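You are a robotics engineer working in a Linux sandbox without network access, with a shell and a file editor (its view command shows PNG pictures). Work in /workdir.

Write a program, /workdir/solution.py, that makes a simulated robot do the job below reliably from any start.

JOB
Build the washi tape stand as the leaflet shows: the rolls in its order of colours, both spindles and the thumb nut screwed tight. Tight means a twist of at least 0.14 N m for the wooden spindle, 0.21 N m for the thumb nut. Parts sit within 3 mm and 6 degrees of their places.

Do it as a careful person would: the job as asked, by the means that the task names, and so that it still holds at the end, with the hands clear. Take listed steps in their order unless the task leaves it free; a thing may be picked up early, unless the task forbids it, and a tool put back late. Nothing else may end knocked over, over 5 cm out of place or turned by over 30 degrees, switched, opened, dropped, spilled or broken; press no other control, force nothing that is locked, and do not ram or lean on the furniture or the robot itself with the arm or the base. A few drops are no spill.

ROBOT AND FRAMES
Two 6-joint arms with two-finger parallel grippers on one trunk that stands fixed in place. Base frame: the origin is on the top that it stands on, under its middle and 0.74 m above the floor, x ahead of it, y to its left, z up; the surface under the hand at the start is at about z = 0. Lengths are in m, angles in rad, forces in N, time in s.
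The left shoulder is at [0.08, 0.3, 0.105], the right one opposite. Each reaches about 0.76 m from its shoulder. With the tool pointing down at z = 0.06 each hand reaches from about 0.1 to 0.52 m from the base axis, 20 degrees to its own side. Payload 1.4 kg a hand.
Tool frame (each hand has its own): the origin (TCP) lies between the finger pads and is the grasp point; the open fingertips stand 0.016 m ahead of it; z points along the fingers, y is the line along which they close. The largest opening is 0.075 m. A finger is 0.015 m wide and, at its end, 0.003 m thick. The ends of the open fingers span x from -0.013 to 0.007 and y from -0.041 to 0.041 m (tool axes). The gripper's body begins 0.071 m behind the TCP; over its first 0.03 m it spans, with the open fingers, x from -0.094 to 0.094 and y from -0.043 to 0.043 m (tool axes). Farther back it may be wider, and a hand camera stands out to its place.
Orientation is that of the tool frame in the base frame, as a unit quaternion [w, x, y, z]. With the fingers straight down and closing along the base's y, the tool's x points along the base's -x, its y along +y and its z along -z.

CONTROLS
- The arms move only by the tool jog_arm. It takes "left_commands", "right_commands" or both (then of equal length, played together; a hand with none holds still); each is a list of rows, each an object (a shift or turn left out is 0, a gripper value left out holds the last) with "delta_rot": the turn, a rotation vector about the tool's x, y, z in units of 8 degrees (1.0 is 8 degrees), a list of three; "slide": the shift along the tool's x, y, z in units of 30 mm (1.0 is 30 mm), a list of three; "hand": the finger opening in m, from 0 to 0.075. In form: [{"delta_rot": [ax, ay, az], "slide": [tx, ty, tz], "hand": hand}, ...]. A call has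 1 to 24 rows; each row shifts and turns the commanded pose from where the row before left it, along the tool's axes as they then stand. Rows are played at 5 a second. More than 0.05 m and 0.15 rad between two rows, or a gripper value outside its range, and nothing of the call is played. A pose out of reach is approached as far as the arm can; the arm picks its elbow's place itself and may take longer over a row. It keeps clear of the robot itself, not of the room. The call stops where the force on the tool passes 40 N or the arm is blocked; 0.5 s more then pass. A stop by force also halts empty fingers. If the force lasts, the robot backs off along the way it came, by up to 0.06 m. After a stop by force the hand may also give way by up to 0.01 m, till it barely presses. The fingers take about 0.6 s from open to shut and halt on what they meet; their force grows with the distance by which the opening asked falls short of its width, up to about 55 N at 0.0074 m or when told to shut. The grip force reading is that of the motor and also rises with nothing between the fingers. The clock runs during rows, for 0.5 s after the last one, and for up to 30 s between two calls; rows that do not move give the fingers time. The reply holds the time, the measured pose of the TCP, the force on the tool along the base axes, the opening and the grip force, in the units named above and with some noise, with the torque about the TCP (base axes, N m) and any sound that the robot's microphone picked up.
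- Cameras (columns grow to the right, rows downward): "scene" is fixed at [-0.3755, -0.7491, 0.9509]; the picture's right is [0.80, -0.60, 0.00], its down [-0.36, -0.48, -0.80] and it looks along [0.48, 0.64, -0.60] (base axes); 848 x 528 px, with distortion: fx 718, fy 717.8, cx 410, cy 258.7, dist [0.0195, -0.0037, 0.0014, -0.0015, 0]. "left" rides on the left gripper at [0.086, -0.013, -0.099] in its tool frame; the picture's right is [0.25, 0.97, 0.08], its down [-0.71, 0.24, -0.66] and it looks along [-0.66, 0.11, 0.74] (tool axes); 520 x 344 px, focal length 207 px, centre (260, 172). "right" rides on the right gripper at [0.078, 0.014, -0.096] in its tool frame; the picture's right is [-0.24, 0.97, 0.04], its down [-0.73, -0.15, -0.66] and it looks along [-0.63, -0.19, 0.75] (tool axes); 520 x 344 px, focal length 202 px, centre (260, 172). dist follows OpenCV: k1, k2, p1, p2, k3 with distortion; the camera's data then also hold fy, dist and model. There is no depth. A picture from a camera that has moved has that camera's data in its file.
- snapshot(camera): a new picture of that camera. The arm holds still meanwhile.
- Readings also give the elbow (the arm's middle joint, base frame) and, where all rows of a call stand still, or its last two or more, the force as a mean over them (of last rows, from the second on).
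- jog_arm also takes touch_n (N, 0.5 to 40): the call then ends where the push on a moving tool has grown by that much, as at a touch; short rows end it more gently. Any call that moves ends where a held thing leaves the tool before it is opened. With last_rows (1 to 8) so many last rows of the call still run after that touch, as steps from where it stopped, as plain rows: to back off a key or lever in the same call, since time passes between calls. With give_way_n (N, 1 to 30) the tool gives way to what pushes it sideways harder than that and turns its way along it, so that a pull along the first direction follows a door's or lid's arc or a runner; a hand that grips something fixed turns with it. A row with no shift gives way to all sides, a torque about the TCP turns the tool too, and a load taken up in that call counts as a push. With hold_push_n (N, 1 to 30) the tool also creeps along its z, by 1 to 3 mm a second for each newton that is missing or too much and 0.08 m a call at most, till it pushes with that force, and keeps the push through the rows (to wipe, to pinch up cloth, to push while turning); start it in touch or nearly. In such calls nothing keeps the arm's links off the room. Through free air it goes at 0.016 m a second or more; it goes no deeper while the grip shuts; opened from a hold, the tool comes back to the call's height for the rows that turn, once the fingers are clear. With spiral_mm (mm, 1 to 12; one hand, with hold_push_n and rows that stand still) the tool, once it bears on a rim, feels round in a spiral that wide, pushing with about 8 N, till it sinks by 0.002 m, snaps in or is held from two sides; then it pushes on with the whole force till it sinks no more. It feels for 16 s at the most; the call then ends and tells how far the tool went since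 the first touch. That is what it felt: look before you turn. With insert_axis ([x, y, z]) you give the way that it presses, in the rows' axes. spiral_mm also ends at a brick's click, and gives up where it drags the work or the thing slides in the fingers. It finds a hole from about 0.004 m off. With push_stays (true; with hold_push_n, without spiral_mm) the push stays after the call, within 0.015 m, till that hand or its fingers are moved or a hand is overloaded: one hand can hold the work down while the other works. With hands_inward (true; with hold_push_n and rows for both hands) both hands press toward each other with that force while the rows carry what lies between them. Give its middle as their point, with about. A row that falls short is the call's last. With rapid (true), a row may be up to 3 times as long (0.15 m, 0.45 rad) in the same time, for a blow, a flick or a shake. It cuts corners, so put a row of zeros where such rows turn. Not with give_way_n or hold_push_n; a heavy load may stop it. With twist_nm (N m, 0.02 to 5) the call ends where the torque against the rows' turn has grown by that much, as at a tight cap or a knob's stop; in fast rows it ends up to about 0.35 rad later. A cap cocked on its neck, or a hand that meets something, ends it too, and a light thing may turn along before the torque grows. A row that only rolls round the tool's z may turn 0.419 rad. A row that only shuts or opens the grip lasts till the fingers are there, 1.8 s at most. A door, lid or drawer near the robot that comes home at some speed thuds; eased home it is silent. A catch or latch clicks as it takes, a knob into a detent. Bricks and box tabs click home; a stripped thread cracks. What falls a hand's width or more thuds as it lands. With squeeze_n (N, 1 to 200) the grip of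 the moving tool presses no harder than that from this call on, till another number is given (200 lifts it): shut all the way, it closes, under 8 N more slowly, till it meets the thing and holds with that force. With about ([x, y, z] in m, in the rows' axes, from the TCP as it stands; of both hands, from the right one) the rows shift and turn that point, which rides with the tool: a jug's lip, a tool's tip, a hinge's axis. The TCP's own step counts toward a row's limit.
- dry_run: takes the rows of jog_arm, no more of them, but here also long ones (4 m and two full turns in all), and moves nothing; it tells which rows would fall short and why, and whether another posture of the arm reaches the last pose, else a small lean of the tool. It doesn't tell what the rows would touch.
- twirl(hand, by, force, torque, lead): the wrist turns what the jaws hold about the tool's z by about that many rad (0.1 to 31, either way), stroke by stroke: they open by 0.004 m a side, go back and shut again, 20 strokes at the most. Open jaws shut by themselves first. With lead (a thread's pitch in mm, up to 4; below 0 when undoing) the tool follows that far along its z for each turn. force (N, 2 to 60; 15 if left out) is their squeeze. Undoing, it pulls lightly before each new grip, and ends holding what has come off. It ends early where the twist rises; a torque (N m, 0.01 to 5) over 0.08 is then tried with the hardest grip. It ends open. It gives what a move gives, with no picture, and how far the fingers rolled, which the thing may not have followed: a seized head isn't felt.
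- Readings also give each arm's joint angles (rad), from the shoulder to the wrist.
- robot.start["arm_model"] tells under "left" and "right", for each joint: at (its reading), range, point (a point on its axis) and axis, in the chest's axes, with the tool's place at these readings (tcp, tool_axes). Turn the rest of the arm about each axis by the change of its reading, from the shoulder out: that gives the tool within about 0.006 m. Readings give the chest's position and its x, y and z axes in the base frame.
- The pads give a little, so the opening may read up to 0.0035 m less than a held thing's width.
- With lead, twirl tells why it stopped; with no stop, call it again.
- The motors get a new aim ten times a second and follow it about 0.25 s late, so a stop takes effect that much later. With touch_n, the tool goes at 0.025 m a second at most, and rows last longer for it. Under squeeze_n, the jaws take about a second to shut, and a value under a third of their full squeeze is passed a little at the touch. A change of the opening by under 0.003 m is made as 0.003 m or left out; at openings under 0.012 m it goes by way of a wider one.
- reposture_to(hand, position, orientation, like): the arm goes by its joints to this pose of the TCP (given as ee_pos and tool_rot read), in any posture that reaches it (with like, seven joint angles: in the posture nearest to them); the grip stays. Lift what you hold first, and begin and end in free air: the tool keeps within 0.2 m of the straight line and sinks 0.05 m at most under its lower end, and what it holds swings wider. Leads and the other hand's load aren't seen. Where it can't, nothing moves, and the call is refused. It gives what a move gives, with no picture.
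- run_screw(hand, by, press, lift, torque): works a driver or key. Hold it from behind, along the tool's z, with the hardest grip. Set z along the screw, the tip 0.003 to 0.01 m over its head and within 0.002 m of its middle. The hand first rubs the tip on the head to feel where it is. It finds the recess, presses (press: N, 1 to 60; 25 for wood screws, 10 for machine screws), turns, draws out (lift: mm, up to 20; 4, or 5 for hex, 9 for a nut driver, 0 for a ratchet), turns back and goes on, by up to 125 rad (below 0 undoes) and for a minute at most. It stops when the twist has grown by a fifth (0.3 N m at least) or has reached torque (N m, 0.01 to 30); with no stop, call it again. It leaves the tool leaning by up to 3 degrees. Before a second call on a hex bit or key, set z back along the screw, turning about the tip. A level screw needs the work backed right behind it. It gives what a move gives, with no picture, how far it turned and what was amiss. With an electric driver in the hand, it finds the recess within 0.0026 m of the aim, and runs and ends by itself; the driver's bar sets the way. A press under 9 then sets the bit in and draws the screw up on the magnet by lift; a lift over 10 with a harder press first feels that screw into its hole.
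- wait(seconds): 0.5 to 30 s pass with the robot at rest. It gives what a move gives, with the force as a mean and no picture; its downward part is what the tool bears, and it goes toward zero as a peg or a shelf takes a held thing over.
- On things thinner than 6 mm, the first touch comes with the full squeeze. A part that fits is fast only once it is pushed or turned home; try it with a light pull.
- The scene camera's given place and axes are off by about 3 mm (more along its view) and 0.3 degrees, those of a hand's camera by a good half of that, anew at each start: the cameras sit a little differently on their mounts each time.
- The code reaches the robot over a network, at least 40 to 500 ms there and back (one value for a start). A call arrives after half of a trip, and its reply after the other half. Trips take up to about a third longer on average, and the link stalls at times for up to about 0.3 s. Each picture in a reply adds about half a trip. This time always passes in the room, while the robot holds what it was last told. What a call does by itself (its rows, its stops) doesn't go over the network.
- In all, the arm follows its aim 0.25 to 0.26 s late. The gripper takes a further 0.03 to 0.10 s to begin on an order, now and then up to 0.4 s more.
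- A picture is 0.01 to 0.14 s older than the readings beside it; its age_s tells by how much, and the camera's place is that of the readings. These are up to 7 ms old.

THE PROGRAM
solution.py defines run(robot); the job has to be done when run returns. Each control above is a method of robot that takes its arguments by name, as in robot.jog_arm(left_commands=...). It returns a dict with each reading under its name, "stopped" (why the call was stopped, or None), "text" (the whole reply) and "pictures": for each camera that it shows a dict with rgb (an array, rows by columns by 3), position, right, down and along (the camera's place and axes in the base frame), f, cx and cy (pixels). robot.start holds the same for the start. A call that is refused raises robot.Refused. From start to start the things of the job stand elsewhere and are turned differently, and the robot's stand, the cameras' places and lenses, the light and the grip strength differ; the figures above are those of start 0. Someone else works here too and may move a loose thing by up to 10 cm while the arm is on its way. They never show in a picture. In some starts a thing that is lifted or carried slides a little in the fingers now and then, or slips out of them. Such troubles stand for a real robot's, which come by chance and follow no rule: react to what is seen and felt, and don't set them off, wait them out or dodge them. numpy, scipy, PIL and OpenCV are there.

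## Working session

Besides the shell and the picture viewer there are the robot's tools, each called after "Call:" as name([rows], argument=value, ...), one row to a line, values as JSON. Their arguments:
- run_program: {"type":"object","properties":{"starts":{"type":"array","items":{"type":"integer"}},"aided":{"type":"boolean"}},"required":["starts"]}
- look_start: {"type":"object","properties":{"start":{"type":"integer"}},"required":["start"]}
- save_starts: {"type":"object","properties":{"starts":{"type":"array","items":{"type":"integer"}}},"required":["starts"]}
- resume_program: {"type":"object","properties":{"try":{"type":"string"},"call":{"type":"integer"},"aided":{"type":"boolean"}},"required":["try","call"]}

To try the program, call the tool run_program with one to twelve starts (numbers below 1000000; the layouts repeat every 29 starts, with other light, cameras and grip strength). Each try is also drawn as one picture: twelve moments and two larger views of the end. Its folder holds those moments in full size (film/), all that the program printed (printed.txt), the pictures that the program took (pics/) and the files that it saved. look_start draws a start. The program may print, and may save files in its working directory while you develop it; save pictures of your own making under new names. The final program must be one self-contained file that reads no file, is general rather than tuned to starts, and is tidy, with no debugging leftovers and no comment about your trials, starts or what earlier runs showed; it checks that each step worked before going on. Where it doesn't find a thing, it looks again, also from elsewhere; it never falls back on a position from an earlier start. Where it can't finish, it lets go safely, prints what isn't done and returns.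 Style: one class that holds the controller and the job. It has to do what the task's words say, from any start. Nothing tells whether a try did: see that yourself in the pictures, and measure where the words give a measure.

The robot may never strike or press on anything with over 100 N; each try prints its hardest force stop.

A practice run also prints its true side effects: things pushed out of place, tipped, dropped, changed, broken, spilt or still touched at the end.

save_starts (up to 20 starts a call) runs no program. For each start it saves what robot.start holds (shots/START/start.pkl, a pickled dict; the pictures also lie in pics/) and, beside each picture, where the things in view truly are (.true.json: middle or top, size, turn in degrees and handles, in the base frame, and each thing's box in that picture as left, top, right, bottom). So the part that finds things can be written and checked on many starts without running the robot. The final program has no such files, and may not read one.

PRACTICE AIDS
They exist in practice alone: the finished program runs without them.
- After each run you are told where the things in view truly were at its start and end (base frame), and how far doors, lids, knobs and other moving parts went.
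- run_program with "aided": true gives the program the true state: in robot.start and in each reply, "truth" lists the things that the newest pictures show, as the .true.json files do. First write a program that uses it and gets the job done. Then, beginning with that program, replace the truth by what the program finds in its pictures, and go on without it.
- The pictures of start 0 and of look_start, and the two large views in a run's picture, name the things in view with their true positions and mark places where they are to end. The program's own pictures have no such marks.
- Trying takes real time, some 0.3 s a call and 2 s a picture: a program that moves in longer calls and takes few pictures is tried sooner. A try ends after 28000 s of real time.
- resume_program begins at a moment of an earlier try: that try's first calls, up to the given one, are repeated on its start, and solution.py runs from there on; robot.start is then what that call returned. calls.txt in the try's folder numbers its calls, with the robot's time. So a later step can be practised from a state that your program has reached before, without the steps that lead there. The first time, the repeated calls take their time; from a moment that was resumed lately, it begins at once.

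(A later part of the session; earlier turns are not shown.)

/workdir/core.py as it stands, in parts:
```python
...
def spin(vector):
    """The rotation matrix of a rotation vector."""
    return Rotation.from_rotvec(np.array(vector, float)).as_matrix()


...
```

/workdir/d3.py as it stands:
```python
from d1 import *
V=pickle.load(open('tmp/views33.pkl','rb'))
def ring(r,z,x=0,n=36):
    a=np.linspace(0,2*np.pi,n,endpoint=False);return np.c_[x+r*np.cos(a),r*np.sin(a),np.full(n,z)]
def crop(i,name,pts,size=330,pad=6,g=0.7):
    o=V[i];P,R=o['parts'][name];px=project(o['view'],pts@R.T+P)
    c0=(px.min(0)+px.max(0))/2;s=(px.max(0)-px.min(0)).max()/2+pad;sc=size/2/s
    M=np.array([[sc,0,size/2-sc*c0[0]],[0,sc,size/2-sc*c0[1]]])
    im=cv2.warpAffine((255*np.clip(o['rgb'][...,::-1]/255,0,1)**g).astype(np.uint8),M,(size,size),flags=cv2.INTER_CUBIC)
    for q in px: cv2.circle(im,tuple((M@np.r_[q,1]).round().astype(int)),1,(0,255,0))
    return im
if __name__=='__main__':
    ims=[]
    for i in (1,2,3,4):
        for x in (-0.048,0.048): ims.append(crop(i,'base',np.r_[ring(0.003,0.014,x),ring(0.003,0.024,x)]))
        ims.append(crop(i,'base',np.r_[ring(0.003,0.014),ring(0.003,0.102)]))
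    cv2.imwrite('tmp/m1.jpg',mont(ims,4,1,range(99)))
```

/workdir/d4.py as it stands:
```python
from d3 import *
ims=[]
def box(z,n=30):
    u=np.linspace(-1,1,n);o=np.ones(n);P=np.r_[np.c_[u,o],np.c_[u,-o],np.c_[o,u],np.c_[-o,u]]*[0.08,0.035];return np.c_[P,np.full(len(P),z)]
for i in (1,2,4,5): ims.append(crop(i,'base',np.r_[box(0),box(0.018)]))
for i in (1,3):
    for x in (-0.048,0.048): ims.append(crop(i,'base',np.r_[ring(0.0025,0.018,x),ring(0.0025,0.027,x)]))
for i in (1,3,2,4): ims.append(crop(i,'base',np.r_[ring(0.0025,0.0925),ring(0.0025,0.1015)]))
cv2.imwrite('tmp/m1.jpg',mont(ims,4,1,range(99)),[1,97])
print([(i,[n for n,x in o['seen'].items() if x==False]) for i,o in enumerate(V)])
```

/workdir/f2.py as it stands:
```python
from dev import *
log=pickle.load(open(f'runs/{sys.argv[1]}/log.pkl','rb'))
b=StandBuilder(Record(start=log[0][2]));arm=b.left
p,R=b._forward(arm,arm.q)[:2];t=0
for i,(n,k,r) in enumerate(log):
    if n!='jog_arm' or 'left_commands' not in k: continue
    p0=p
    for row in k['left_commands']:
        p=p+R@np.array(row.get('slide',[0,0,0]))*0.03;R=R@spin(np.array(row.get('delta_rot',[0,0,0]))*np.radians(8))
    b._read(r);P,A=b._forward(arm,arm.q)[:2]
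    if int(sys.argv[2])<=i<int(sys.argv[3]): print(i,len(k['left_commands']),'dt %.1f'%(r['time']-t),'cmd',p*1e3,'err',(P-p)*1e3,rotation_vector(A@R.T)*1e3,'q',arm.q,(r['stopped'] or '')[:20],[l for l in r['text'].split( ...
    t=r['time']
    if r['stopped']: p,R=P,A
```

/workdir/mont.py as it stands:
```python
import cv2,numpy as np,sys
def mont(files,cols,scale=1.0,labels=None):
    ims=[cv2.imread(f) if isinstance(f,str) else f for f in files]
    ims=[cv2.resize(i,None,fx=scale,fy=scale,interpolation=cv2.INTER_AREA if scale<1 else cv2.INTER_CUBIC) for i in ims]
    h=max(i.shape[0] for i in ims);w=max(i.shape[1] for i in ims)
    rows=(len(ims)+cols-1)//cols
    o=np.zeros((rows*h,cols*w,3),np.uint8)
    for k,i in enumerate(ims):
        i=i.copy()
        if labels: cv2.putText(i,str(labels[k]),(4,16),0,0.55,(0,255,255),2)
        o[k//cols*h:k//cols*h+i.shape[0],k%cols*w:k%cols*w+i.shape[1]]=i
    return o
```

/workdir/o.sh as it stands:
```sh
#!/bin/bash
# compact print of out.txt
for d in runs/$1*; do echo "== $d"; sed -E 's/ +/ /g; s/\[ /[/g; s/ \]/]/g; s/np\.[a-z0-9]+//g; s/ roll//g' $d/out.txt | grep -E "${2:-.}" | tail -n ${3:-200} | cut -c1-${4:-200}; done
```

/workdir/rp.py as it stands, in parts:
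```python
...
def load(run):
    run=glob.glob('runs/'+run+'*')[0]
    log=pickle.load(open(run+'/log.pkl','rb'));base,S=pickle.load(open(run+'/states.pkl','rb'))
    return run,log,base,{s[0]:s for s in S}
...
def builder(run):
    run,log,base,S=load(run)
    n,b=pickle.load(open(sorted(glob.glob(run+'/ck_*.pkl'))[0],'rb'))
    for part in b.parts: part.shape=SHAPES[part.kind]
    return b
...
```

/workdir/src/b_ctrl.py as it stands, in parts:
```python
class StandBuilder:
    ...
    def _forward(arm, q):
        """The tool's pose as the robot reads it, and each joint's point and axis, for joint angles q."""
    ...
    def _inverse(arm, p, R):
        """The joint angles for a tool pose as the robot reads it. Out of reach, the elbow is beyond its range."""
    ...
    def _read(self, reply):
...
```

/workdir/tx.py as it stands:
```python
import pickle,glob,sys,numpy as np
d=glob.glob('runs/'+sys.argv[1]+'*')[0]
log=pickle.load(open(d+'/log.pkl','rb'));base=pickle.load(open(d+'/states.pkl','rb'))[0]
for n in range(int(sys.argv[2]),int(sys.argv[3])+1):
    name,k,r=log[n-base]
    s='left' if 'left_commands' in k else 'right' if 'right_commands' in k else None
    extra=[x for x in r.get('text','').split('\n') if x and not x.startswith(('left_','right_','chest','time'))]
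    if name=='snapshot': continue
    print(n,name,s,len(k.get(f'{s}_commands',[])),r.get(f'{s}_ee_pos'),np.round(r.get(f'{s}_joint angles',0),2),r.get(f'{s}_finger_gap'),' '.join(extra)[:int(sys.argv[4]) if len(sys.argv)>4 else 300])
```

Call:
run_program(starts=[227,217,225,207,224,222,226,223], aided=true)

```text
start 227: the program ran to its end; ended at 1034 s after 658 calls; force stops 0; side effects: none; picture: runs/032_start227/film.png
truly, at the start (base frame, m): iron stand base middle [0.314, 0.346, 0.046], turned -68.0 degrees; brass tube middle [0.229, 0.274, 0.027], turned -112.0 degrees; red dotty washi roll middle [0.283, 0.605, 0.003], turned 143.0 degrees; orange dotty washi roll middle [0.196, 0.449, 0.003], turned 178.0 degrees; yellow dotty washi roll middle [0.248, 0.128, 0.003], turned 169.0 degrees; green dotty washi roll middle [0.452, 0.119, 0.003], turned -118.0 degrees; teal dotty washi roll middle [0.034, 0.485, 0.003], turned 8.0 degrees; blue dotty washi roll middle [0.349, 0.223, 0.003], turned -65.0 degrees; purple dotty washi roll middle [0.349, 0.478, 0.003], turned 170.0 degrees; pink dotty washi roll middle [0.431, 0.557, 0.003], turned -69.0 degrees; keeper bar middle [0.076, 0.592, 0.0], turned -179.0 degrees; wooden spindle middle [0.337, 0.586, 0.009], turned 81.0 degrees; wooden spindle middle [0.456, 0.267, 0.009], turned -135.0 degrees; thumb nut middle [0.126, 0.245, 0.002], turned -80.0 degrees; clear pane middle [0.366, -0.351, 0.011], turned -85.0 degrees; teal front frame middle [0.456, -0.344, 0.011], turned -85.0 degrees
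truly, at the end (base frame, m): iron stand base middle [0.314, 0.346, 0.046], turned -67.0 degrees; brass tube middle [0.314, 0.346, 0.045], turned -119.0 degrees; red dotty washi roll middle [0.294, 0.39, 0.021], turned 148.0 degrees; orange dotty washi roll middle [0.294, 0.391, 0.036], turned -174.0 degrees; yellow dotty washi roll middle [0.295, 0.39, 0.051], turned -105.0 degrees; green dotty washi roll middle [0.295, 0.39, 0.066], turned -82.0 degrees; teal dotty washi roll middle [0.331, 0.302, 0.021], turned -136.0 degrees; blue dotty washi roll middle [0.332, 0.301, 0.036], turned -8.0 degrees; purple dotty washi roll middle [0.333, 0.302, 0.051], turned 148.0 degrees; pink dotty washi roll middle [0.332, 0.303, 0.066], turned -121.0 degrees; keeper bar middle [0.313, 0.346, 0.083], turned 112.0 degrees; wooden spindle middle [0.332, 0.302, 0.05], turned -17.0 degrees; wooden spindle middle [0.295, 0.391, 0.05], turned -110.0 degrees; thumb nut middle [0.314, 0.346, 0.095], turned 90.0 degrees; thick spacer frame middle [0.277, -0.359, 0.014], turned -85.0 degrees; clear pane middle [0.366, -0.351, 0.011], turned -85.0 degrees

start 217: the program ran to its end; ended at 1040 s after 673 calls; force stops 0; side effects: none; picture: runs/032_start217/film.png
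truly, at the start (base frame, m): iron stand base middle [0.352, 0.241, 0.043], turned 35.0 degrees; brass tube middle [0.262, 0.095, 0.025], turned -85.0 degrees; red dotty washi roll middle [0.294, -0.108, 0.0], turned 119.0 degrees; orange dotty washi roll middle [0.301, 0.423, 0.0], turned 170.0 degrees; yellow dotty washi roll middle [0.466, 0.384, 0.0], turned -138.0 degrees; green dotty washi roll middle [0.151, 0.321, 0.0], turned -120.0 degrees; teal dotty washi roll middle [0.509, -0.123, 0.0], turned -168.0 degrees; blue dotty washi roll middle [0.132, -0.091, 0.0], turned -17.0 degrees; purple dotty washi roll middle [0.467, -0.058, 0.0], turned 91.0 degrees; pink dotty washi roll middle [0.403, -0.029, 0.0], turned 76.0 degrees; keeper bar middle [0.352, 0.344, -0.002], turned -165.0 degrees; wooden spindle middle [0.37, 0.079, 0.007], turned 15.0 degrees; wooden spindle middle [0.142, 0.137, 0.007], turned 37.0 degrees; thumb nut middle [0.292, 0.131, 0.0], turned -19.0 degrees; brass press cap middle [0.416, -0.255, -0.001], turned 118.0 degrees; starry backing board middle [0.446, -0.341, 0.006], turned -97.0 degrees
truly, at the end (base frame, m): iron stand base middle [0.352, 0.241, 0.043], turned 35.0 degrees; brass tube middle [0.352, 0.241, 0.043], turned -5.0 degrees; red dotty washi roll middle [0.312, 0.213, 0.018], turned -142.0 degrees; orange dotty washi roll middle [0.312, 0.212, 0.033], turned 146.0 degrees; yellow dotty washi roll middle [0.312, 0.213, 0.048], turned -102.0 degrees; green dotty washi roll middle [0.312, 0.214, 0.063], turned 74.0 degrees; teal dotty washi roll middle [0.39, 0.269, 0.018], turned -24.0 degrees; blue dotty washi roll middle [0.391, 0.269, 0.033], turned 90.0 degrees; purple dotty washi roll middle [0.391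, 0.269, 0.048], turned 141.0 degrees; pink dotty washi roll middle [0.391, 0.269, 0.063], turned 123.0 degrees; keeper bar middle [0.351, 0.241, 0.08], turned -145.0 degrees; wooden spindle middle [0.312, 0.213, 0.047], turned -99.0 degrees; thumb nut middle [0.352, 0.241, 0.092], turned 163.0 degrees; thick spacer frame middle [0.287, -0.592, 0.012], turned -86.0 degrees; plaque back middle [0.344, -0.383, 0.02], turned -86.0 degrees; clear pane middle [0.377, -0.586, 0.008], turned -86.0 degrees

start 225: the program ran to its end; ended at 1379 s after 935 calls; force stops 0; side effects: none; picture: runs/032_start225/film.png
truly, at the start (base frame, m): iron stand base middle [0.435, 0.019, 0.042], turned 177.0 degrees; brass tube middle [0.303, -0.009, 0.024], turned -123.0 degrees; red dotty washi roll middle [0.339, 0.284, -0.001], turned 145.0 degrees; orange dotty washi roll middle [0.42, 0.29, -0.001], turned -26.0 degrees; yellow dotty washi roll middle [0.457, 0.189, -0.001], turned -13.0 degrees; green dotty washi roll middle [0.247, 0.318, -0.001], turned -4.0 degrees; teal dotty washi roll middle [0.572, -0.128, -0.001], turned 167.0 degrees; blue dotty washi roll middle [0.242, -0.094, -0.001], turned -80.0 degrees; purple dotty washi roll middle [0.25, 0.196, -0.001], turned 22.0 degrees; pink dotty washi roll middle [0.379, -0.074, -0.001], turned -31.0 degrees; keeper bar middle [0.195, 0.253, -0.004], turned -1.0 degrees; wooden spindle middle [0.255, 0.068, 0.005], turned 47.0 degrees; wooden spindle middle [0.485, -0.069, 0.005], turned 1.0 degrees; thumb nut middle [0.344, 0.123, -0.002], turned 168.0 degrees; brass press cap middle [0.372, -0.311, -0.002], turned 147.0 degrees; brass press cap middle [0.442, -0.288, -0.002], turned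 92.0 degrees
truly, at the end (base frame, m): iron stand base middle [0.435, 0.019, 0.042], turned 177.0 degrees; brass tube middle [0.435, 0.02, 0.042], turned -71.0 degrees; red dotty washi roll middle [0.483, 0.017, 0.017], turned 125.0 degrees; orange dotty washi roll middle [0.483, 0.017, 0.032], turned -46.0 degrees; yellow dotty washi roll middle [0.483, 0.018, 0.047], turned -16.0 degrees; green dotty washi roll middle [0.484, 0.017, 0.062], turned -98.0 degrees; teal dotty washi roll middle [0.387, 0.022, 0.017], turned 133.0 degrees; blue dotty washi roll middle [0.387, 0.023, 0.032], turned -39.0 degrees; purple dotty washi roll middle [0.386, 0.023, 0.047], turned 61.0 degrees; pink dotty washi roll middle [0.388, 0.023, 0.062], turned -6.0 degrees; keeper bar middle [0.435, 0.02, 0.079], turned -3.0 degrees; wooden spindle middle [0.387, 0.022, 0.046], turned -45.0 degrees; wooden spindle middle [0.483, 0.017, 0.046], turned 116.0 degrees; thumb nut middle [0.435, 0.019, 0.091], turned -128.0 degrees; pink disc charm middle [0.227, -0.368, -0.004], turned -121.0 degrees; yellow star charm middle [0.215, -0.317, -0.004], turned -136.0 degrees

start 207: the program ran to its end; ended at 187 s after 86 calls; force stops 0; side effects: none; picture: runs/032_start207/film.png
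truly, at the start (base frame, m): iron stand base middle [0.347, 0.172, 0.049], turned -94.0 degrees; brass tube middle [0.218, 0.248, 0.031], turned -50.0 degrees; red dotty washi roll middle [0.166, 0.341, 0.006], turned 44.0 degrees; orange dotty washi roll middle [0.468, 0.283, 0.006], turned 30.0 degrees; yellow dotty washi roll middle [0.427, 0.11, 0.006], turned 102.0 degrees; green dotty washi roll middle [0.436, 0.201, 0.006], turned -41.0 degrees; teal dotty washi roll middle [0.224, 0.362, 0.006], turned 131.0 degrees; blue dotty washi roll middle [0.255, 0.008, 0.006], turned 159.0 degrees; purple dotty washi roll middle [0.306, -0.057, 0.006], turned -53.0 degrees; pink dotty washi roll middle [0.159, 0.459, 0.006], turned 9.0 degrees; keeper bar middle [0.345, 0.379, 0.004], turned -171.0 degrees; wooden spindle middle [0.144, 0.23, 0.013], turned -158.0 degrees; wooden spindle middle [0.198, 0.111, 0.013], turned 101.0 degrees; thumb nut middle [0.153, 0.03, 0.006], turned 22.0 degrees; starry backing board middle [0.366, -0.355, 0.014], turned -97.0 degrees; brass press cap middle [0.334, -0.24, 0.005], turned 100.0 degrees
truly, at the end (base frame, m): iron stand base middle [0.347, 0.172, 0.049], turned -94.0 degrees; brass tube middle [0.218, 0.248, 0.031], turned -50.0 degrees; red dotty washi roll middle [0.166, 0.341, 0.006], turned 44.0 degrees; orange dotty washi roll middle [0.468, 0.283, 0.006], turned 30.0 degrees; yellow dotty washi roll middle [0.427, 0.11, 0.006], turned 102.0 degrees; green dotty washi roll middle [0.436, 0.201, 0.006], turned -41.0 degrees; teal dotty washi roll middle [0.224, 0.362, 0.006], turned 131.0 degrees; blue dotty washi roll middle [0.255, 0.008, 0.006], turned 159.0 degrees; purple dotty washi roll middle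 [0.306, -0.057, 0.006], turned -53.0 degrees; pink dotty washi roll middle [0.159, 0.459, 0.006], turned 9.0 degrees; keeper bar middle [0.345, 0.379, 0.004], turned -171.0 degrees; wooden spindle middle [0.144, 0.23, 0.013], turned -158.0 degrees; wooden spindle middle [0.198, 0.111, 0.013], turned 101.0 degrees; thumb nut middle [0.153, 0.03, 0.006], turned 22.0 degrees; thick spacer frame middle [0.163, -0.537, 0.018], turned -97.0 degrees; clear pane middle [0.252, -0.548, 0.014], turned -97.0 degrees

start 224: the program ran to its end; ended at 1209 s after 642 calls; force stops 0; side effects: none; picture: runs/032_start224/film.png
truly, at the start (base frame, m): iron stand base middle [0.22, 0.041, 0.041], turned 2.0 degrees; brass tube middle [0.339, -0.041, 0.022], turned -123.0 degrees; red dotty washi roll middle [0.183, 0.251, -0.002], turned -29.0 degrees; orange dotty washi roll middle [0.258, 0.34, -0.002], turned 86.0 degrees; yellow dotty washi roll middle [0.133, 0.198, -0.002], turned 64.0 degrees; green dotty washi roll middle [0.235, 0.215, -0.002], turned 58.0 degrees; teal dotty washi roll middle [0.478, -0.015, -0.002], turned -2.0 degrees; blue dotty washi roll middle [0.407, -0.01, -0.002], turned 97.0 degrees; purple dotty washi roll middle [0.476, -0.288, -0.002], turned -173.0 degrees; pink dotty washi roll middle [0.315, -0.203, -0.002], turned -139.0 degrees; keeper bar middle [0.345, 0.231, -0.005], turned -40.0 degrees; wooden spindle middle [0.411, -0.089, 0.004], turned -163.0 degrees; wooden spindle middle [0.413, 0.079, 0.004], turned -17.0 degrees; thumb nut middle [0.404, -0.137, -0.003], turned 80.0 degrees; brass press cap middle [0.398, -0.246, -0.003], turned 79.0 degrees; brass press cap middle [0.392, -0.379, -0.003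], turned 125.0 degrees
truly, at the end (base frame, m): iron stand base middle [0.219, 0.043, 0.041], turned 2.0 degrees; red dotty washi roll middle [0.172, 0.041, 0.016], turned 173.0 degrees; orange dotty washi roll middle [0.172, 0.042, 0.031], turned -48.0 degrees; yellow dotty washi roll middle [0.172, 0.042, 0.046], turned -50.0 degrees; green dotty washi roll middle [0.172, 0.042, 0.061], turned -26.0 degrees; teal dotty washi roll middle [0.268, 0.044, 0.016], turned -24.0 degrees; blue dotty washi roll middle [0.268, 0.043, 0.031], turned 104.0 degrees; purple dotty washi roll middle [0.268, 0.044, 0.046], turned -166.0 degrees; pink dotty washi roll middle [0.268, 0.044, 0.061], turned -100.0 degrees; keeper bar middle [0.22, 0.043, 0.078], turned 1.0 degrees; wooden spindle middle [0.171, 0.041, 0.045], turned -103.0 degrees; wooden spindle middle [0.267, 0.044, 0.045], turned -107.0 degrees; thumb nut middle [0.219, 0.043, 0.09], turned -146.0 degrees; yellow star charm middle [0.188, -0.36, -0.005], turned -46.0 degrees; plaque back middle [0.329, -0.49, 0.018], turned -90.0 degrees; brass press cap middle [0.312, -0.371, -0.003], turned 53.0 degrees

start 222: the program ran to its end; ended at 1057 s after 651 calls; force stops 0; side effects: none; picture: runs/032_start222/film.png
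truly, at the start (base frame, m): iron stand base middle [0.306, 0.095, 0.048], turned -93.0 degrees; brass tube middle [0.154, 0.041, 0.029], turned -103.0 degrees; red dotty washi roll middle [0.349, -0.077, 0.004], turned 13.0 degrees; orange dotty washi roll middle [0.127, 0.228, 0.004], turned 66.0 degrees; yellow dotty washi roll middle [0.211, -0.153, 0.004], turned -103.0 degrees; green dotty washi roll middle [0.266, -0.084, 0.004], turned 180.0 degrees; teal dotty washi roll middle [0.204, 0.255, 0.004], turned 65.0 degrees; blue dotty washi roll middle [0.214, 0.178, 0.004], turned -10.0 degrees; purple dotty washi roll middle [0.206, 0.098, 0.004], turned -100.0 degrees; pink dotty washi roll middle [0.412, 0.179, 0.004], turned -21.0 degrees; keeper bar middle [0.334, 0.309, 0.002], turned -34.0 degrees; wooden spindle middle [0.445, -0.183, 0.011], turned 43.0 degrees; wooden spindle middle [0.398, 0.123, 0.011], turned 168.0 degrees; thumb nut middle [0.156, -0.059, 0.004], turned -114.0 degrees; brass press cap middle [0.367, -0.297, 0.003], turned 124.0 degrees; starry backing board middle [0.386, -0.433, 0.012], turned -92.0 degrees
truly, at the end (base frame, m): iron stand base middle [0.306, 0.096, 0.048], turned -94.0 degrees; brass tube middle [0.306, 0.096, 0.047], turned -118.0 degrees; red dotty washi roll middle [0.309, 0.143, 0.022], turned -35.0 degrees; orange dotty washi roll middle [0.309, 0.143, 0.037], turned 126.0 degrees; yellow dotty washi roll middle [0.309, 0.144, 0.052], turned -110.0 degrees; green dotty washi roll middle [0.309, 0.144, 0.067], turned 130.0 degrees; teal dotty washi roll middle [0.303, 0.048, 0.022], turned 89.0 degrees; blue dotty washi roll middle [0.303, 0.048, 0.037], turned 50.0 degrees; purple dotty washi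 roll middle [0.302, 0.048, 0.052], turned -50.0 degrees; pink dotty washi roll middle [0.303, 0.049, 0.067], turned 28.0 degrees; keeper bar middle [0.306, 0.095, 0.084], turned -94.0 degrees; wooden spindle middle [0.303, 0.048, 0.052], turned 125.0 degrees; wooden spindle middle [0.31, 0.144, 0.052], turned -154.0 degrees; thumb nut middle [0.306, 0.096, 0.096], turned 10.0 degrees; plaque back middle [0.276, -0.43, 0.025], turned -92.0 degrees; thick spacer frame middle [0.2, -0.633, 0.016], turned -92.0 degrees

start 226: the program ran to its end; ended at 1035 s after 631 calls; force stops 0; side effects: none; picture: runs/032_start226/film.png
truly, at the start (base frame, m): iron stand base middle [0.294, 0.046, 0.043], turned 171.0 degrees; brass tube middle [0.191, 0.1, 0.024], turned -113.0 degrees; red dotty washi roll middle [0.429, 0.145, -0.001], turned -14.0 degrees; orange dotty washi roll middle [0.306, -0.051, -0.001], turned -116.0 degrees; yellow dotty washi roll middle [0.418, -0.163, -0.001], turned 139.0 degrees; green dotty washi roll middle [0.227, 0.181, -0.001], turned 8.0 degrees; teal dotty washi roll middle [0.356, 0.159, -0.001], turned -35.0 degrees; blue dotty washi roll middle [0.217, -0.038, -0.001], turned 70.0 degrees; purple dotty washi roll middle [0.091, 0.144, -0.001], turned 172.0 degrees; pink dotty washi roll middle [0.053, -0.139, -0.001], turned -101.0 degrees; keeper bar middle [0.41, 0.27, -0.003], turned -35.0 degrees; wooden spindle middle [0.324, 0.246, 0.006], turned 58.0 degrees; wooden spindle middle [0.224, -0.101, 0.006], turned 177.0 degrees; thumb nut middle [0.325, -0.101, -0.001], turned 103.0 degrees; brass press cap middle [0.348, -0.262, -0.002], turned 90.0 degrees; brass press cap middle [0.283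, -0.302, -0.002], turned 65.0 degrees
truly, at the end (base frame, m): iron stand base middle [0.294, 0.046, 0.043], turned 171.0 degrees; brass tube middle [0.295, 0.046, 0.042], turned -83.0 degrees; red dotty washi roll middle [0.341, 0.04, 0.017], turned 67.0 degrees; orange dotty washi roll middle [0.342, 0.04, 0.032], turned -121.0 degrees; yellow dotty washi roll middle [0.342, 0.04, 0.047], turned 173.0 degrees; green dotty washi roll middle [0.342, 0.04, 0.062], turned 50.0 degrees; teal dotty washi roll middle [0.246, 0.055, 0.017], turned 164.0 degrees; blue dotty washi roll middle [0.246, 0.055, 0.032], turned 105.0 degrees; purple dotty washi roll middle [0.247, 0.055, 0.047], turned -176.0 degrees; pink dotty washi roll middle [0.247, 0.055, 0.062], turned -11.0 degrees; keeper bar middle [0.293, 0.047, 0.079], turned -9.0 degrees; wooden spindle middle [0.247, 0.054, 0.047], turned -158.0 degrees; wooden spindle middle [0.341, 0.039, 0.047], turned 96.0 degrees; thumb nut middle [0.294, 0.046, 0.091], turned -143.0 degrees; pink disc charm middle [0.178, -0.401, -0.004], turned -43.0 degrees; plaque back middle [0.265, -0.45, 0.02], turned -92.0 degrees

start 223: the program ran to its end; ended at 1179 s after 687 calls; force stops 0; side effects: none; picture: runs/032_start223/film.png
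truly, at the start (base frame, m): iron stand base middle [0.267, 0.048, 0.043], turned 173.0 degrees; brass tube middle [0.219, -0.024, 0.024], turned -109.0 degrees; red dotty washi roll middle [0.34, 0.34, -0.001], turned -167.0 degrees; orange dotty washi roll middle [0.414, 0.277, -0.001], turned 120.0 degrees; yellow dotty washi roll middle [0.244, -0.104, -0.001], turned 64.0 degrees; green dotty washi roll middle [0.433, 0.116, -0.001], turned -112.0 degrees; teal dotty washi roll middle [0.107, -0.042, -0.001], turned 113.0 degrees; blue dotty washi roll middle [0.407, 0.002, -0.001], turned -53.0 degrees; purple dotty washi roll middle [0.364, -0.131, -0.001], turned -117.0 degrees; pink dotty washi roll middle [0.333, -0.206, -0.001], turned 146.0 degrees; keeper bar middle [0.212, 0.287, -0.003], turned -41.0 degrees; wooden spindle middle [0.179, 0.193, 0.006], turned 164.0 degrees; wooden spindle middle [0.333, 0.16, 0.006], turned -94.0 degrees; thumb nut middle [0.371, -0.058, -0.001], turned -102.0 degrees; brass press cap middle [0.397, -0.324, -0.002], turned 144.0 degrees; brass press cap middle [0.408, -0.256, -0.002], turned 90.0 degrees
truly, at the end (base frame, m): iron stand base middle [0.267, 0.048, 0.043], turned 173.0 degrees; brass tube middle [0.268, 0.049, 0.042], turned -55.0 degrees; red dotty washi roll middle [0.316, 0.043, 0.017], turned 168.0 degrees; orange dotty washi roll middle [0.315, 0.042, 0.032], turned 53.0 degrees; yellow dotty washi roll middle [0.314, 0.043, 0.047], turned 78.0 degrees; green dotty washi roll middle [0.315, 0.043, 0.062], turned -55.0 degrees; teal dotty washi roll middle [0.22, 0.054, 0.017], turned 57.0 degrees; blue dotty washi roll middle [0.22, 0.053, 0.032], turned 23.0 degrees; purple dotty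 washi roll middle [0.22, 0.053, 0.047], turned -10.0 degrees; pink dotty washi roll middle [0.219, 0.053, 0.062], turned -128.0 degrees; keeper bar middle [0.267, 0.049, 0.079], turned 173.0 degrees; wooden spindle middle [0.315, 0.043, 0.047], turned -160.0 degrees; wooden spindle middle [0.22, 0.054, 0.047], turned 59.0 degrees; thumb nut middle [0.267, 0.048, 0.091], turned 6.0 degrees; plaque back middle [0.289, -0.455, 0.02], turned -91.0 degrees; pink disc charm middle [0.154, -0.337, -0.004], turned -41.0 degrees
```

```bash
cd /workdir && cat > s.sh <<'EOF'
#!/bin/bash
for d in runs/$1*; do echo "== $d" $(awk '/== STEP/{if(n)printf "%s",c; n=1;c=0} /lined up/{c++} END{print c}' $d/out.txt) $(grep -c 'not tightened' $d/out.txt); grep -E 'SETBACK|tight route|shied|TEXT|Gave|Error' $d/out.txt | grep -v 'TEXT.*held thing left' | sed -E 's/RuntimeError//; s/; the commanded.*//; s/was stopped: stopped in//' | head -${2:-12} | cut -c1-150; done
EOF
chmod +x s.sh; ./s.sh 032
```

```text
== runs/032_start207 0
#83 176s SETBACK ('not found: pink roll')
Gave up: not found: pink roll. Not mounted, or not tight: left spindle, right spindle, brass tube, red roll, teal roll, orange roll, blue roll, yellow
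== runs/032_start217 1111111111111 0
#192 340s SETBACK ('the left arm  row 8 (left hand): the held thing left the tool
== runs/032_start222 1111111111111 0
== runs/032_start223 1211111111111 0
#340 627s SETBACK ('the red roll is not where it was')
#560 940s SETBACK ('the left arm  row 4 (left hand): the held thing left the tool
== runs/032_start224 2111111111111 0
== runs/032_start225 7121111111111 0
#506 818s SETBACK ('a pose is out of reach')
== runs/032_start226 1111111111111 0
== runs/032_start227 1111111111111 0
#168 321s SETBACK ('the right spindle is not where it was')
#171 328s shied 32.04
#171 328s SETBACK ("the right arm would meet the robot's body")
```

```bash
cd /workdir && ./o.sh 032_start207 . 30 150; ./o.sh 032_start227 . 2000 170 | grep -B6 -A8 'not where it was'; python3 tx.py 032_start227 164 172 260 | cut -c1-420;  ./o.sh 032_start225 . 2000 170 | grep -B14 -A12 'out of reach'; ls runs/032_start207/pics | head -8
```

```text
== runs/032_start207
#28 50s find base 13 2.19 [348.1 173.8 0.0] [0.00 0.00 1.00]
#28 50s find pink 13 0.08 [157.7 454.7 0.0] [0.00 0.00 1.00]
#28 50s find keeper bar 13 2.39 [347.2 381.8 0.0] [0.00 -0.00 1.00]
#28 50s find left spindle 13 1.46 [178.9 246.8 14.0] [-0.93 -0.37 -0.00]
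#28 50s find right spindle 13 1.31 [204.1 74.3 14.0] [-0.19 0.98 0.00]
#28 50s find brass tube 13 1.91 [216.2 242.2 0.0] [-0.00 0.00 1.00]
#28 50s find thumb nut 13 1.02 [151.7 29.8 -0.0] [0.00 -0.00 1.00]
#55 124s find pink 26 -0.65 [161.2 455.5 0.0] [0.00 -0.00 1.00]
#83 176s find pink 39 -0.06 [158.6 451.7 0.1] [0.00 0.00 1.00]
#83 176s SETBACK RuntimeError('not found: pink')
Gave up: not found: pink. Not mounted, or not tight: left spindle, right spindle, brass tube, red, teal, orange, blue, yellow, purple, green, pink, ke
MEM 458 CPU 46
#156 293s seized 27.00 [48.5 0.0 0.7] [-2.4 -2.0 0.2]
#159 300s look 2 base None () held 0.98 [48.6 -0.4 0.6] [-56.4 -0.0]
#162 303s set down [140.7 111.4 14.0] [-0.02 -1.00 -0.01] [-0.80 0.40 0.90]
#163 304s plan right spindle right cost 7.09 0.22 2.75 tilt 45.00 0 via ([0.20 0.06 0.00] 1.00)
#166 320s look 2 base None ()
#168 321s look 1 base None ((right 0.12))
#168 321s SETBACK RuntimeError('the right spindle is not where it was')
#171 328s shied 32.04
#171 328s SETBACK RuntimeError("the right arm would meet the robot's body")
#202 378s find right spindle 13 1.94 [156.7 112.1 14.0] [-0.11 -0.99 -0.00]
#202 378s plan right spindle right cost 7.60 0.31 2.96 tilt 52.00 0 via ([0.14 -0.09 0.00] 1.00)
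#205 396s look 6 base None ()
#207 398s look 2 base None ()
#212 403s seized 26.70 [-40.6 -0.0 39.6] [0.10 0.00 0.60]
#215 410s look 2 base None () held 0.88 [-40.2 -0.2 38.7] [45.0 0.2]
164 jog_arm left 20 [0.1506, 0.4761, 0.2361] [-1.09 -0.37  0.    1.67  1.44  1.58  0.01] 0.075 left joints allow a turn about the tool's z of: [2.269, -2.269]
165 jog_arm right 22 [0.1444, 0.0717, 0.0682] [ 1.31 -0.07  0.    2.34  0.01  1.42 -0.23] 0.042 right joints allow a turn about the tool's z of: [2.269, -1.745]
167 jog_arm right 2 [0.1356, 0.0764, 0.0477] [ 1.33 -0.02  0.    2.39 -0.1   1.42 -0.22] 0.042 right joints allow a turn about the tool's z of: [2.269, -1.047]
169 jog_arm right 1 [0.1355, 0.0764, 0.0478] [ 1.33 -0.02  0.    2.39 -0.1   1.42 -0.22] 0.042 right joints allow a turn about the tool's z of: [2.269, -1.047]
170 jog_arm right 7 [0.1418, 0.0697, 0.1353] [ 1.31 -0.17  0.    2.15  0.3   1.42 -0.24] 0.042 right joints allow a turn about the tool's z of: [2.269, -1.745]
171 jog_arm right 14 [0.1498, 0.1289, 0.2118] [ 1.57  0.34  0.    1.21  1.23  1.85 -1.54] 0.075 right hand out of reach, approached as far as the arm can: row 14 (row 14: the arm would meet the other arm; short by 0.035 m and 0.017 rad) right joints allow a turn about the tool's z of: [0.0, -0.349]
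172 jog_arm right 1 [0.1499, 0.1289, 0.2119] [ 1.57  0.34  0.    1.21  1.23  1.85 -1.54] 0.075 right joints allow a turn about the tool's z of: [0.0, -0.349]
#494 806s look 4 base 0.93 ((right 0.58)) held None [14.2 -0.3 45.7] [-19.5 0.3]
#494 806s checked ([-11.7 3.7 18.7] [0.87 0.33]) 18.03
#495 807s push -7.00 1 0.00 sunk -2.42 ([-10.5 2.0 21.2] [0.47 0.20]) [3.8 -2.6 -0.5] 0.01
#496 808s push -9.00 1 0.00 sunk -6.61 ([-10.9 2.4 27.8] [-0.06 0.60]) [0.4 -0.2 -1.7] 0.02
#497 809s push -7.00 1 0.00 sunk -4.98 ([-11.8 3.3 32.7] [-0.17 0.74]) [-0.7 -0.8 -1.5] 0.00
#498 810s push -7.00 1 0.00 sunk -9.17 ([-13.5 4.3 41.9] [-0.39 0.85]) [-2.8 3.0 -1.6] 0.02
#499 811s push -7.00 1 0.00 sunk -8.37 ([-13.7 5.1 50.3] [-0.18 0.84]) [-3.1 2.2 -2.4] 0.03
#500 812s push -7.00 1 0.00 sunk -7.81 ([-14.9 5.9 58.1] [-0.18 0.84]) [-3.9 2.5 -1.5] 0.02
#501 813s push -7.00 1 0.00 sunk -8.08 ([-16.5 6.9 66.1] [-0.29 0.85]) [-3.5 2.1 -2.5] 0.03
#502 814s push -7.00 1 0.00 sunk -8.69 ([-17.5 7.8 74.8] [-0.29 0.85]) [-3.7 2.6 -1.8] -0.02
#503 815s push -7.00 1 0.00 sunk -8.78 ([-18.6 8.7 83.6] [-0.29 0.80]) [-4.1 2.8 -2.8] -0.06
#504 816s push -7.00 1 0.00 sunk -9.67 ([-19.9 9.7 93.2] [-0.26 0.96]) [-2.0 1.2 -2.9] 0.05
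#505 816s push -7.00 1 0.00 sunk -9.02 ([-23.0 10.0 102.2] [-0.75 0.80]) [-1.0 1.0 -1.1] 0.03
#506 818s push -7.00 1 0.00 sunk -4.29 ([-22.6 11.5 106.5] [0.39 0.47]) [1.7 -1.9 0.4] -0.02
#506 818s SETBACK RuntimeError('a pose is out of reach')
#508 820s look 6 base 0.66 () held 0.93 [15.7 -0.1 44.7] [-21.5 0.2]
#511 824s set down [157.1 -7.6 1.0] [-0.00 0.00 1.00] [-0.70 0.60 1.00]
#522 842s find brass tube 4 1.38 [158.1 -8.6 -0.0] [0.00 -0.00 1.00]
#522 842s plan brass tube left cost 1.75 0.31 1.01 tilt -21.00 0 via None
#524 848s look 5 base 0.50 ((base 0.50))
#526 850s look 4 base 0.54 ((base 0.54))
#532 856s seized 13.10 [13.1 -0.0 46.0] [-0.50 0.30 0.10]
#535 860s look 5 base 0.99 () held 0.82 [13.4 -0.1 45.3] [-21.1 0.1]
#537 861s look 5 base 0.98 () held 0.62 [13.3 -0.1 45.2] [-20.7 0.1]
#542 866s lined up 5 ([-0.0 0.0 105.1] [-0.00 0.92])
#543 867s first ([-0.1 0.1 98.4] [0.66 0.46]) [-3.1 1.9 -1.8]
#544 868s push 6.00 1 0.00 sunk 3.58 ([-1.6 0.4 94.8] [-0.4 1.1]) [3.6 -3.8 2.6] 0.00
000_left.json
000_left.png
000_right.json
000_right.png
000_scene.json
000_scene.png
004_scene.json
004_scene.png
```

```bash
cd /workdir && ./o.sh 032_start225 . 2000 150 | grep -B32 '^#494.*checked' | head -34; cat lu.py | head -30; python3 lu.py '032_start225' 'left sp|tube'; ls sh.py st.py d1.py d2.py d3.py d4.py f1.py f2.py; grep -l "_survey" *.py
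```

```text
#432 704s stroke 8 2.88 z 19.24 twist 0.07 [-3.5 3.2 0.8] (T [388.0 21.0 11.0] 105 0)
#435 708s look 9 base 0.94 ()
#437 718s stroke 9 2.89 z 18.83 twist 0.04 [-3.0 0.3 0.1] (T [388.0 21.0 10.0] -59 0)
#440 722s look 9 base 0.92 ()
#442 732s stroke 10 2.88 z 18.20 twist 0.06 [-3.8 1.3 0.0] (T [388.0 21.0 10.0] 135 0)
#445 736s look 9 base 0.95 ()
#445 736s settle 0 [-2.7 -2.3 1.1]
#448 745s stroke 11 2.88 z 18.00 twist 0.17 [-4.1 1.8 -0.4] (T [388.0 21.0 10.0] -29 0)
#451 749s look 9 base 0.94 ()
#453 753s stop stopped in row 3 (left hand): the torque grew by the amount asked; the commanded pose is now t
#453 753s stroke 12 0.16 z 18.00 twist -0.08 [-1.1 0.1 -1.1] (T [388.0 21.0 10.0] -33 0)
#462 762s tightened [0.16 0.30 0.26 0.25 0.34 0.40]
#465 765s look 5 base 0.90 ()
#465 765s MOUNTED right spindle [47.7 0.4 18.6] (T [388.0 21.0 10.0] -44 0) (T [436.0 19.0 -9.0] 177 0)
#465 765s == STEP brass tube
#465 765s plan brass tube left cost 1.29 0.23 0.85 tilt -21.00 0 via None
#467 767s look 5 base 0.86 ((left s 0.59))
#469 768s look 6 base 0.82 ()
#474 774s seized 13.00 [14.8 0.0 46.1] [-0.60 0.30 0.20]
#477 777s look 5 base 0.98 () held 0.63 [12.8 -0.2 45.7] [-18.2 0.1]
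#479 778s look 5 base 0.98 () held 0.86 [14.2 -0.3 45.8] [-19.5 0.3]
#484 783s lined up 5 ([0.0 -0.4 104.6] [1.4 0.4])
#485 784s first ([-0.5 -0.1 102.9] [1.6 0.3]) [-3.8 1.9 -1.1]
#486 789s push 2.50 22 0.00 sunk -0.85 ([-5.0 1.0 103.7] [-0.6 1.3]) [-0.8 -0.7 1.1] 0.03
#487 790s push 6.00 1 0.00 sunk 0.95 ([-5.9 2.7 102.8] [-0.8 1.2]) [-2.2 1.6 -0.9] 0.01
#488 795s push 2.50 22 0.00 sunk 5.49 ([-10.5 4.3 97.2] [-0.75 0.84]) [0.8 0.2 -1.6] 0.05
#489 796s push 6.00 1 0.00 sunk 6.06 ([-12.2 5.6 91.1] [-0.40 0.92]) [-2.5 2.5 -3.1] 0.00
#490 797s push 6.00 1 0.00 sunk 2.81 ([-13.7 5.7 88.3] [-0.53 0.81]) [0.10 0.10 0.30] 0.03
#491 802s push 2.50 22 0.00 sunk 3.54 ([-16.4 5.8 84.8] [-0.15 0.88]) [1.6 -2.1 0.6] 0.06
#492 803s push 6.00 1 0.00 sunk 3.92 ([-17.6 6.2 80.9] [-0.29 0.90]) [1.6 -1.3 1.0] 0.02
#493 806s down 17.00 ([-14.1 2.7 19.3] [0.77 0.29]) [-0.1 -0.8 5.6]
#494 806s look 4 base 0.93 ((right 0.58)) held None [14.2 -0.3 45.7] [-19.5 0.3]
#494 806s checked ([-11.7 3.7 18.7] [0.87 0.33]) 18.03
"""per attempt: believed and true offset from the seat in radial/tangential/up terms"""
import pickle,glob,re,sys,numpy as np
for d in sorted(sum((glob.glob('runs/'+x+'*') for x in sys.argv[1].split()),[])):
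    try: log=pickle.load(open(d+'/log.pkl','rb'));base=pickle.load(open(d+'/states.pkl','rb'))[0]
    except Exception: continue
    B=[];cur=None
    for _,_,r in log:
        cur=([t for t in r.get('truth') or [] if 'stand base' in t['name']]+[cur])[0];B.append(cur)
    o=[]
    for l in open(d+'/out.txt'):
        m=re.match(r'#\d+ \S+ == STEP (\w+) (\w+)',l)
        if m: key=m[2] if m[2]!='roll' else m[1]+' dotty';nm=m[1][:3]
        m=re.match(r'#(\d+) \S+ (lined up|first|push)([^(]*)\(\[([^]]*)\]',l)
        if not m or not re.search(sys.argv[2],key): continue
        n=int(m[1])-base;w=np.array(m[4].split(),float);k=n
        while log[k][0]!='jog_arm': k-=1
        side=1 if 'left_commands' in log[k][1] else -1
        b=B[n];a=np.radians(b['yaw']);ax=np.array([[np.cos(a),np.sin(a)],[-np.sin(a),np.cos(a)]]);c=np.array(b['centre'][:2])
        T=[t for t in log[n][2].get('truth') or [] if key in t['name']]
        if m[2]=='lined up': o.append('\n%s %s #%d'%(d[-3:],nm,n+base))
        if not T: continue
        e=np.array(log[k][2][('left' if side>0 else 'right')+'_ee_pos']);t=min(T,key=lambda t:np.linalg.norm(e-t['centre']))
        loc=ax@(t['centre'][:2]-c);loc[0]-=round(loc[0]/.048)*.048
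        u=e[:2]-[.06,.3*side];u/=np.linalg.norm(u);M=np.array([u,[-u[1],u[0]]])@ax.T
        tz=(t['foot_top_z'][0]-b['foot_top_z'][0])*1e3
        if m[2]=='push' and float(m[3].split()[0])<0: o.append(' pull%.0f'%-float(m[3].split()[-1]));continue
        o.append(' %s b(%.1f %.1f %.0f)t(%.0f %.0f %.0f)'%(m[2][0].upper(),*M@w[:2],w[2],*M@loc*1e3,tz))
    print(''.join(o),end='')

225 bra #484 L b(-0.2 0.3 105)t(-2 1 102) F b(0.4 0.4 103)t(-1 1 102) P b(4.7 2.0 104)t(3 1 102) P b(6.4 1.1 103)t(4 1 102) P b(11.1 2.3 97)t(9 3 96) P b(13.2 2.2 91)t(11 3 91) P b(14.5 2.9 88)t(13 3 88) P b(16.9 4.3 85)t(15 5 83) P b(18.1 4.6 81)t(16 5 79) pull2 pull7 pull5 pull9 pull8 pull8 pull8 pull9 pull9 pull10 pull9 pull4
225 bra #542 L b(0.0 0.0 105)t(-2 1 104) F b(0.1 -0.0 98)t(-1 1 98) P b(1.5 0.6 95)t(-1 1 93) P b(1.2 0.1 93)t(-1 1 93) P b(1.0 0.5 90)t(-1 -1 89) P b(0.7 0.5 82)t(-1 0 80)d1.py
d2.py
d3.py
d4.py
f1.py
f2.py
sh.py
st.py
core.py
final.py
x1.py
```

```bash
cd /workdir && python3 lu.py '032_start225 032_start224 032_start223' 'spindle'; echo; cat sh.py | head -30; cat d4.py | head -30
```

```text
223 lef #75 L b(0.5 0.2 30)t(1 -1 28) F b(-0.4 0.8 25)t(0 0 24) P b(0.5 0.9 26)t(0 0 24) P b(2.0 0.5 25)t(0 0 24) pull1
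223 rig #195 L b(-0.3 -0.8 29)t(-1 -3 29) F b(-0.6 -1.4 26)t(-1 -3 27) P b(1.4 -1.2 26)t(2 -3 27) P b(-0.2 -1.7 27)t(-1 -3 27) pull5 pull7
223 rig #212 L b(1.1 0.4 29)t(1 -0 29) F b(0.3 0.4 26)t(1 -0 26) P b(-0.2 1.3 25)t(0 -1 25) P b(0.1 0.7 24)t(0 -1 24) pull1
224 lef #58 L b(0.3 0.1 29)t(-0 5 28) F b(-0.3 -0.0 27)t(-1 5 27) P b(1.7 0.7 27)t(1 6 27) P b(5.6 -1.6 28)t(5 3 27) pull8
224 lef #74 L b(0.7 -0.2 30)t(0 4 32) F b(-0.4 -0.5 26)t(-1 4 27) P b(-0.2 -3.3 23)t(1 0 24) P b(2.2 -3.5 22)t(1 0 24) pull1
224 rig #224 L b(0.9 0.2 30)t(1 0 29) F b(-0.3 0.7 24)t(-0 0 24) P b(0.7 0.9 23)t(-0 0 24) P b(1.1 -0.9 23)t(-0 0 24) pull1
225 lef #87 L b(0.8 -0.8 30)t(0 -0 30) F b(1.0 -0.8 29)t(1 0 30) P b(3.9 -0.6 29)t(3 -3 29) P b(3.9 -3.9 28)t(4 -3 30) pull11
225 lef #98 L b(0.1 0.1 29)t(0 -2 29) F b(0.3 -0.6 26)t(0 -2 28) P b(3.3 -2.5 29)t(2 -5 29) P b(2.4 -6.2 28)t(2 -5 30) pull6
225 lef #114 L b(1.1 -0.5 31)t(1 -2 32) F b(1.7 -0.5 28)t(2 -3 29) P b(5.0 -0.2 26)t(5 -3 27) P b(6.1 -3.5 25)t(5 -3 27) pull9
225 lef #132 L b(1.6 1.7 31)t(1 -1 30) F b(0.8 1.6 27)t(1 -1 27) P b(4.2 2.0 27)t(3 -1 27) P b(6.0 -0.4 25)t(5 0 27) pull9
225 lef #148 L b(-0.6 -1.1 30)t(-1 -4 31) F b(-0.0 -1.7 25)t(-0 -3 27) P b(3.4 -2.2 27)t(2 -5 27) P b(5.5 -5.4 25)t(4 -4 27) pull9
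225 lef #163 L b(2.8 -0.3 30)t(3 -4 31) F b(3.0 -0.7 26)t(3 -3 27) P b(7.1 -2.0 27)t(7 -6 27) P b(9.1 -4.4 25)t(8 -2 27) pull8
225 lef #183 L b(-0.3 0.9 32)t(-0 0 33) F b(0.5 0.7 29)t(0 -0 30) P b(2.8 3.4 25)t(0 -0 25) P b(4.2 -1.1 23)t(0 -0 24) pull1
225 rig #381 L b(1.5 -0.2 31)t(2 -2 31) F b(0.3 0.1 25)t(1 -1 25) P b(0.5 1.6 24)t(-0 0 25) P b(1.2 -2.1 23)t(-0 0 24) pull1
import sys,glob,os
from mont import *
# usage: sh.py run first last cols scale [gamma]
run=glob.glob('runs/'+sys.argv[1]+'*')[0] if not os.path.isdir('runs/'+sys.argv[1]) else 'runs/'+sys.argv[1]
fs=sorted(glob.glob(run+'/pics/*.png'),key=lambda f:int(os.path.basename(f).split('_')[0]))
fs=fs[int(sys.argv[2]):int(sys.argv[3]) or None]
g=float(sys.argv[6]) if len(sys.argv)>6 else 1
ims=[(255*(cv2.resize(cv2.imread(f),(520,344),interpolation=cv2.INTER_AREA)/255.)**g).astype(np.uint8) for f in fs]
cv2.imwrite('tmp/m1.jpg',mont(ims,int(sys.argv[4]),float(sys.argv[5]),[os.path.basename(f)[:-4] for f in fs]))
from d3 import *
ims=[]
def box(z,n=30):
    u=np.linspace(-1,1,n);o=np.ones(n);P=np.r_[np.c_[u,o],np.c_[u,-o],np.c_[o,u],np.c_[-o,u]]*[0.08,0.035];return np.c_[P,np.full(len(P),z)]
for i in (1,2,4,5): ims.append(crop(i,'base',np.r_[box(0),box(0.018)]))
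for i in (1,3):
    for x in (-0.048,0.048): ims.append(crop(i,'base',np.r_[ring(0.0025,0.018,x),ring(0.0025,0.027,x)]))
for i in (1,3,2,4): ims.append(crop(i,'base',np.r_[ring(0.0025,0.0925),ring(0.0025,0.1015)]))
cv2.imwrite('tmp/m1.jpg',mont(ims,4,1,range(99)),[1,97])
print([(i,[n for n,x in o['seen'].items() if x==False]) for i,o in enumerate(V)])
```

```bash
cd /workdir && cat > w2.py <<'EOF'
from rp import *
import re
b=builder('031_start188')
X=[]
for d in sorted(glob.glob('runs/03[12]*')+glob.glob('runs/02[1-5]*')):
    if not os.path.exists(d+'/log.pkl'): continue
    log=pickle.load(open(d+'/log.pkl','rb'))
    if pickle.load(open(d+'/states.pkl','rb'))[0]: continue
    for n in range(2,len(log)):
        name,k,r=log[n]
        if name!='jog_arm' or log[n-1][0]!='jog_arm' or r['stopped'] or log[n-1][2]['stopped']: continue
        s='left' if 'left_commands' in k else 'right';rows=k[s+'_commands'];r0=log[n-1][2]
        if len(rows)!=1 or 'slide' not in rows[0] or abs(r[s+'_wrist_force'][2]-r0[s+'_wrist_force'][2])<5: continue
        arm=b.arms[s];T=[];Q=[]
        for x in (r0,r):
            b._read(x);p,R,P,A=b._forward(arm,arm.q);T.append(np.cross(A,p-P)@x[s+'_wrist_force']+A@x[s+'_moment']);Q.append(arm.q)
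        p,R=b._forward(arm,Q[0])[:2];qa=b._inverse(arm,p+R@rows[0]['slide']*.03,R@spin(np.radians(8)*np.array(rows[0]['delta_rot'])))
        X.append([T[1]-T[0],Q[1]-qa])
X=np.array(X);print(len(X))
for j in range(6): print(j,(X[:,0,j]@X[:,1,j]/(X[:,1,j]@X[:,1,j])).round(1),np.corrcoef(X[:,0,j],X[:,1,j])[0,1].round(2))
for run,n in (('032_start225',132),('032_start224',58),('032_start223',195)):
    log=load(run)[1];s='left' if 'left_commands' in log[n][1] else 'right';b._read(log[n][2]);arm=b.arms[s];p,R,P,A=b._forward(arm,arm.q);J=np.cross(A,p+R@PINCH-.05*UP-P).T
    for c in (1,2,4,8): w=J@(J[2]*[1,1,1,c,c,c]);print(run,c,w/w[2])
EOF
python3 w2.py
```

```text
169
0 43.1 0.46
1 51.5 0.37
2 70.4 0.92
3 -14.1 -0.38
4 0.3 0.0
5 2.0 0.31
032_start225 1 [ 0.34 -0.24  1.  ]
032_start225 2 [ 0.38 -0.25  1.  ]
032_start225 4 [ 0.47 -0.28  1.  ]
032_start225 8 [ 0.64 -0.33  1.  ]
032_start224 1 [0.21 0.67 1.  ]
032_start224 2 [0.25 0.67 1.  ]
032_start224 4 [0.34 0.66 1.  ]
032_start224 8 [0.51 0.66 1.  ]
032_start223 1 [0.22 0.56 1.  ]
032_start223 2 [0.26 0.58 1.  ]
032_start223 4 [0.35 0.64 1.  ]
032_start223 8 [0.51 0.74 1.  ]
```

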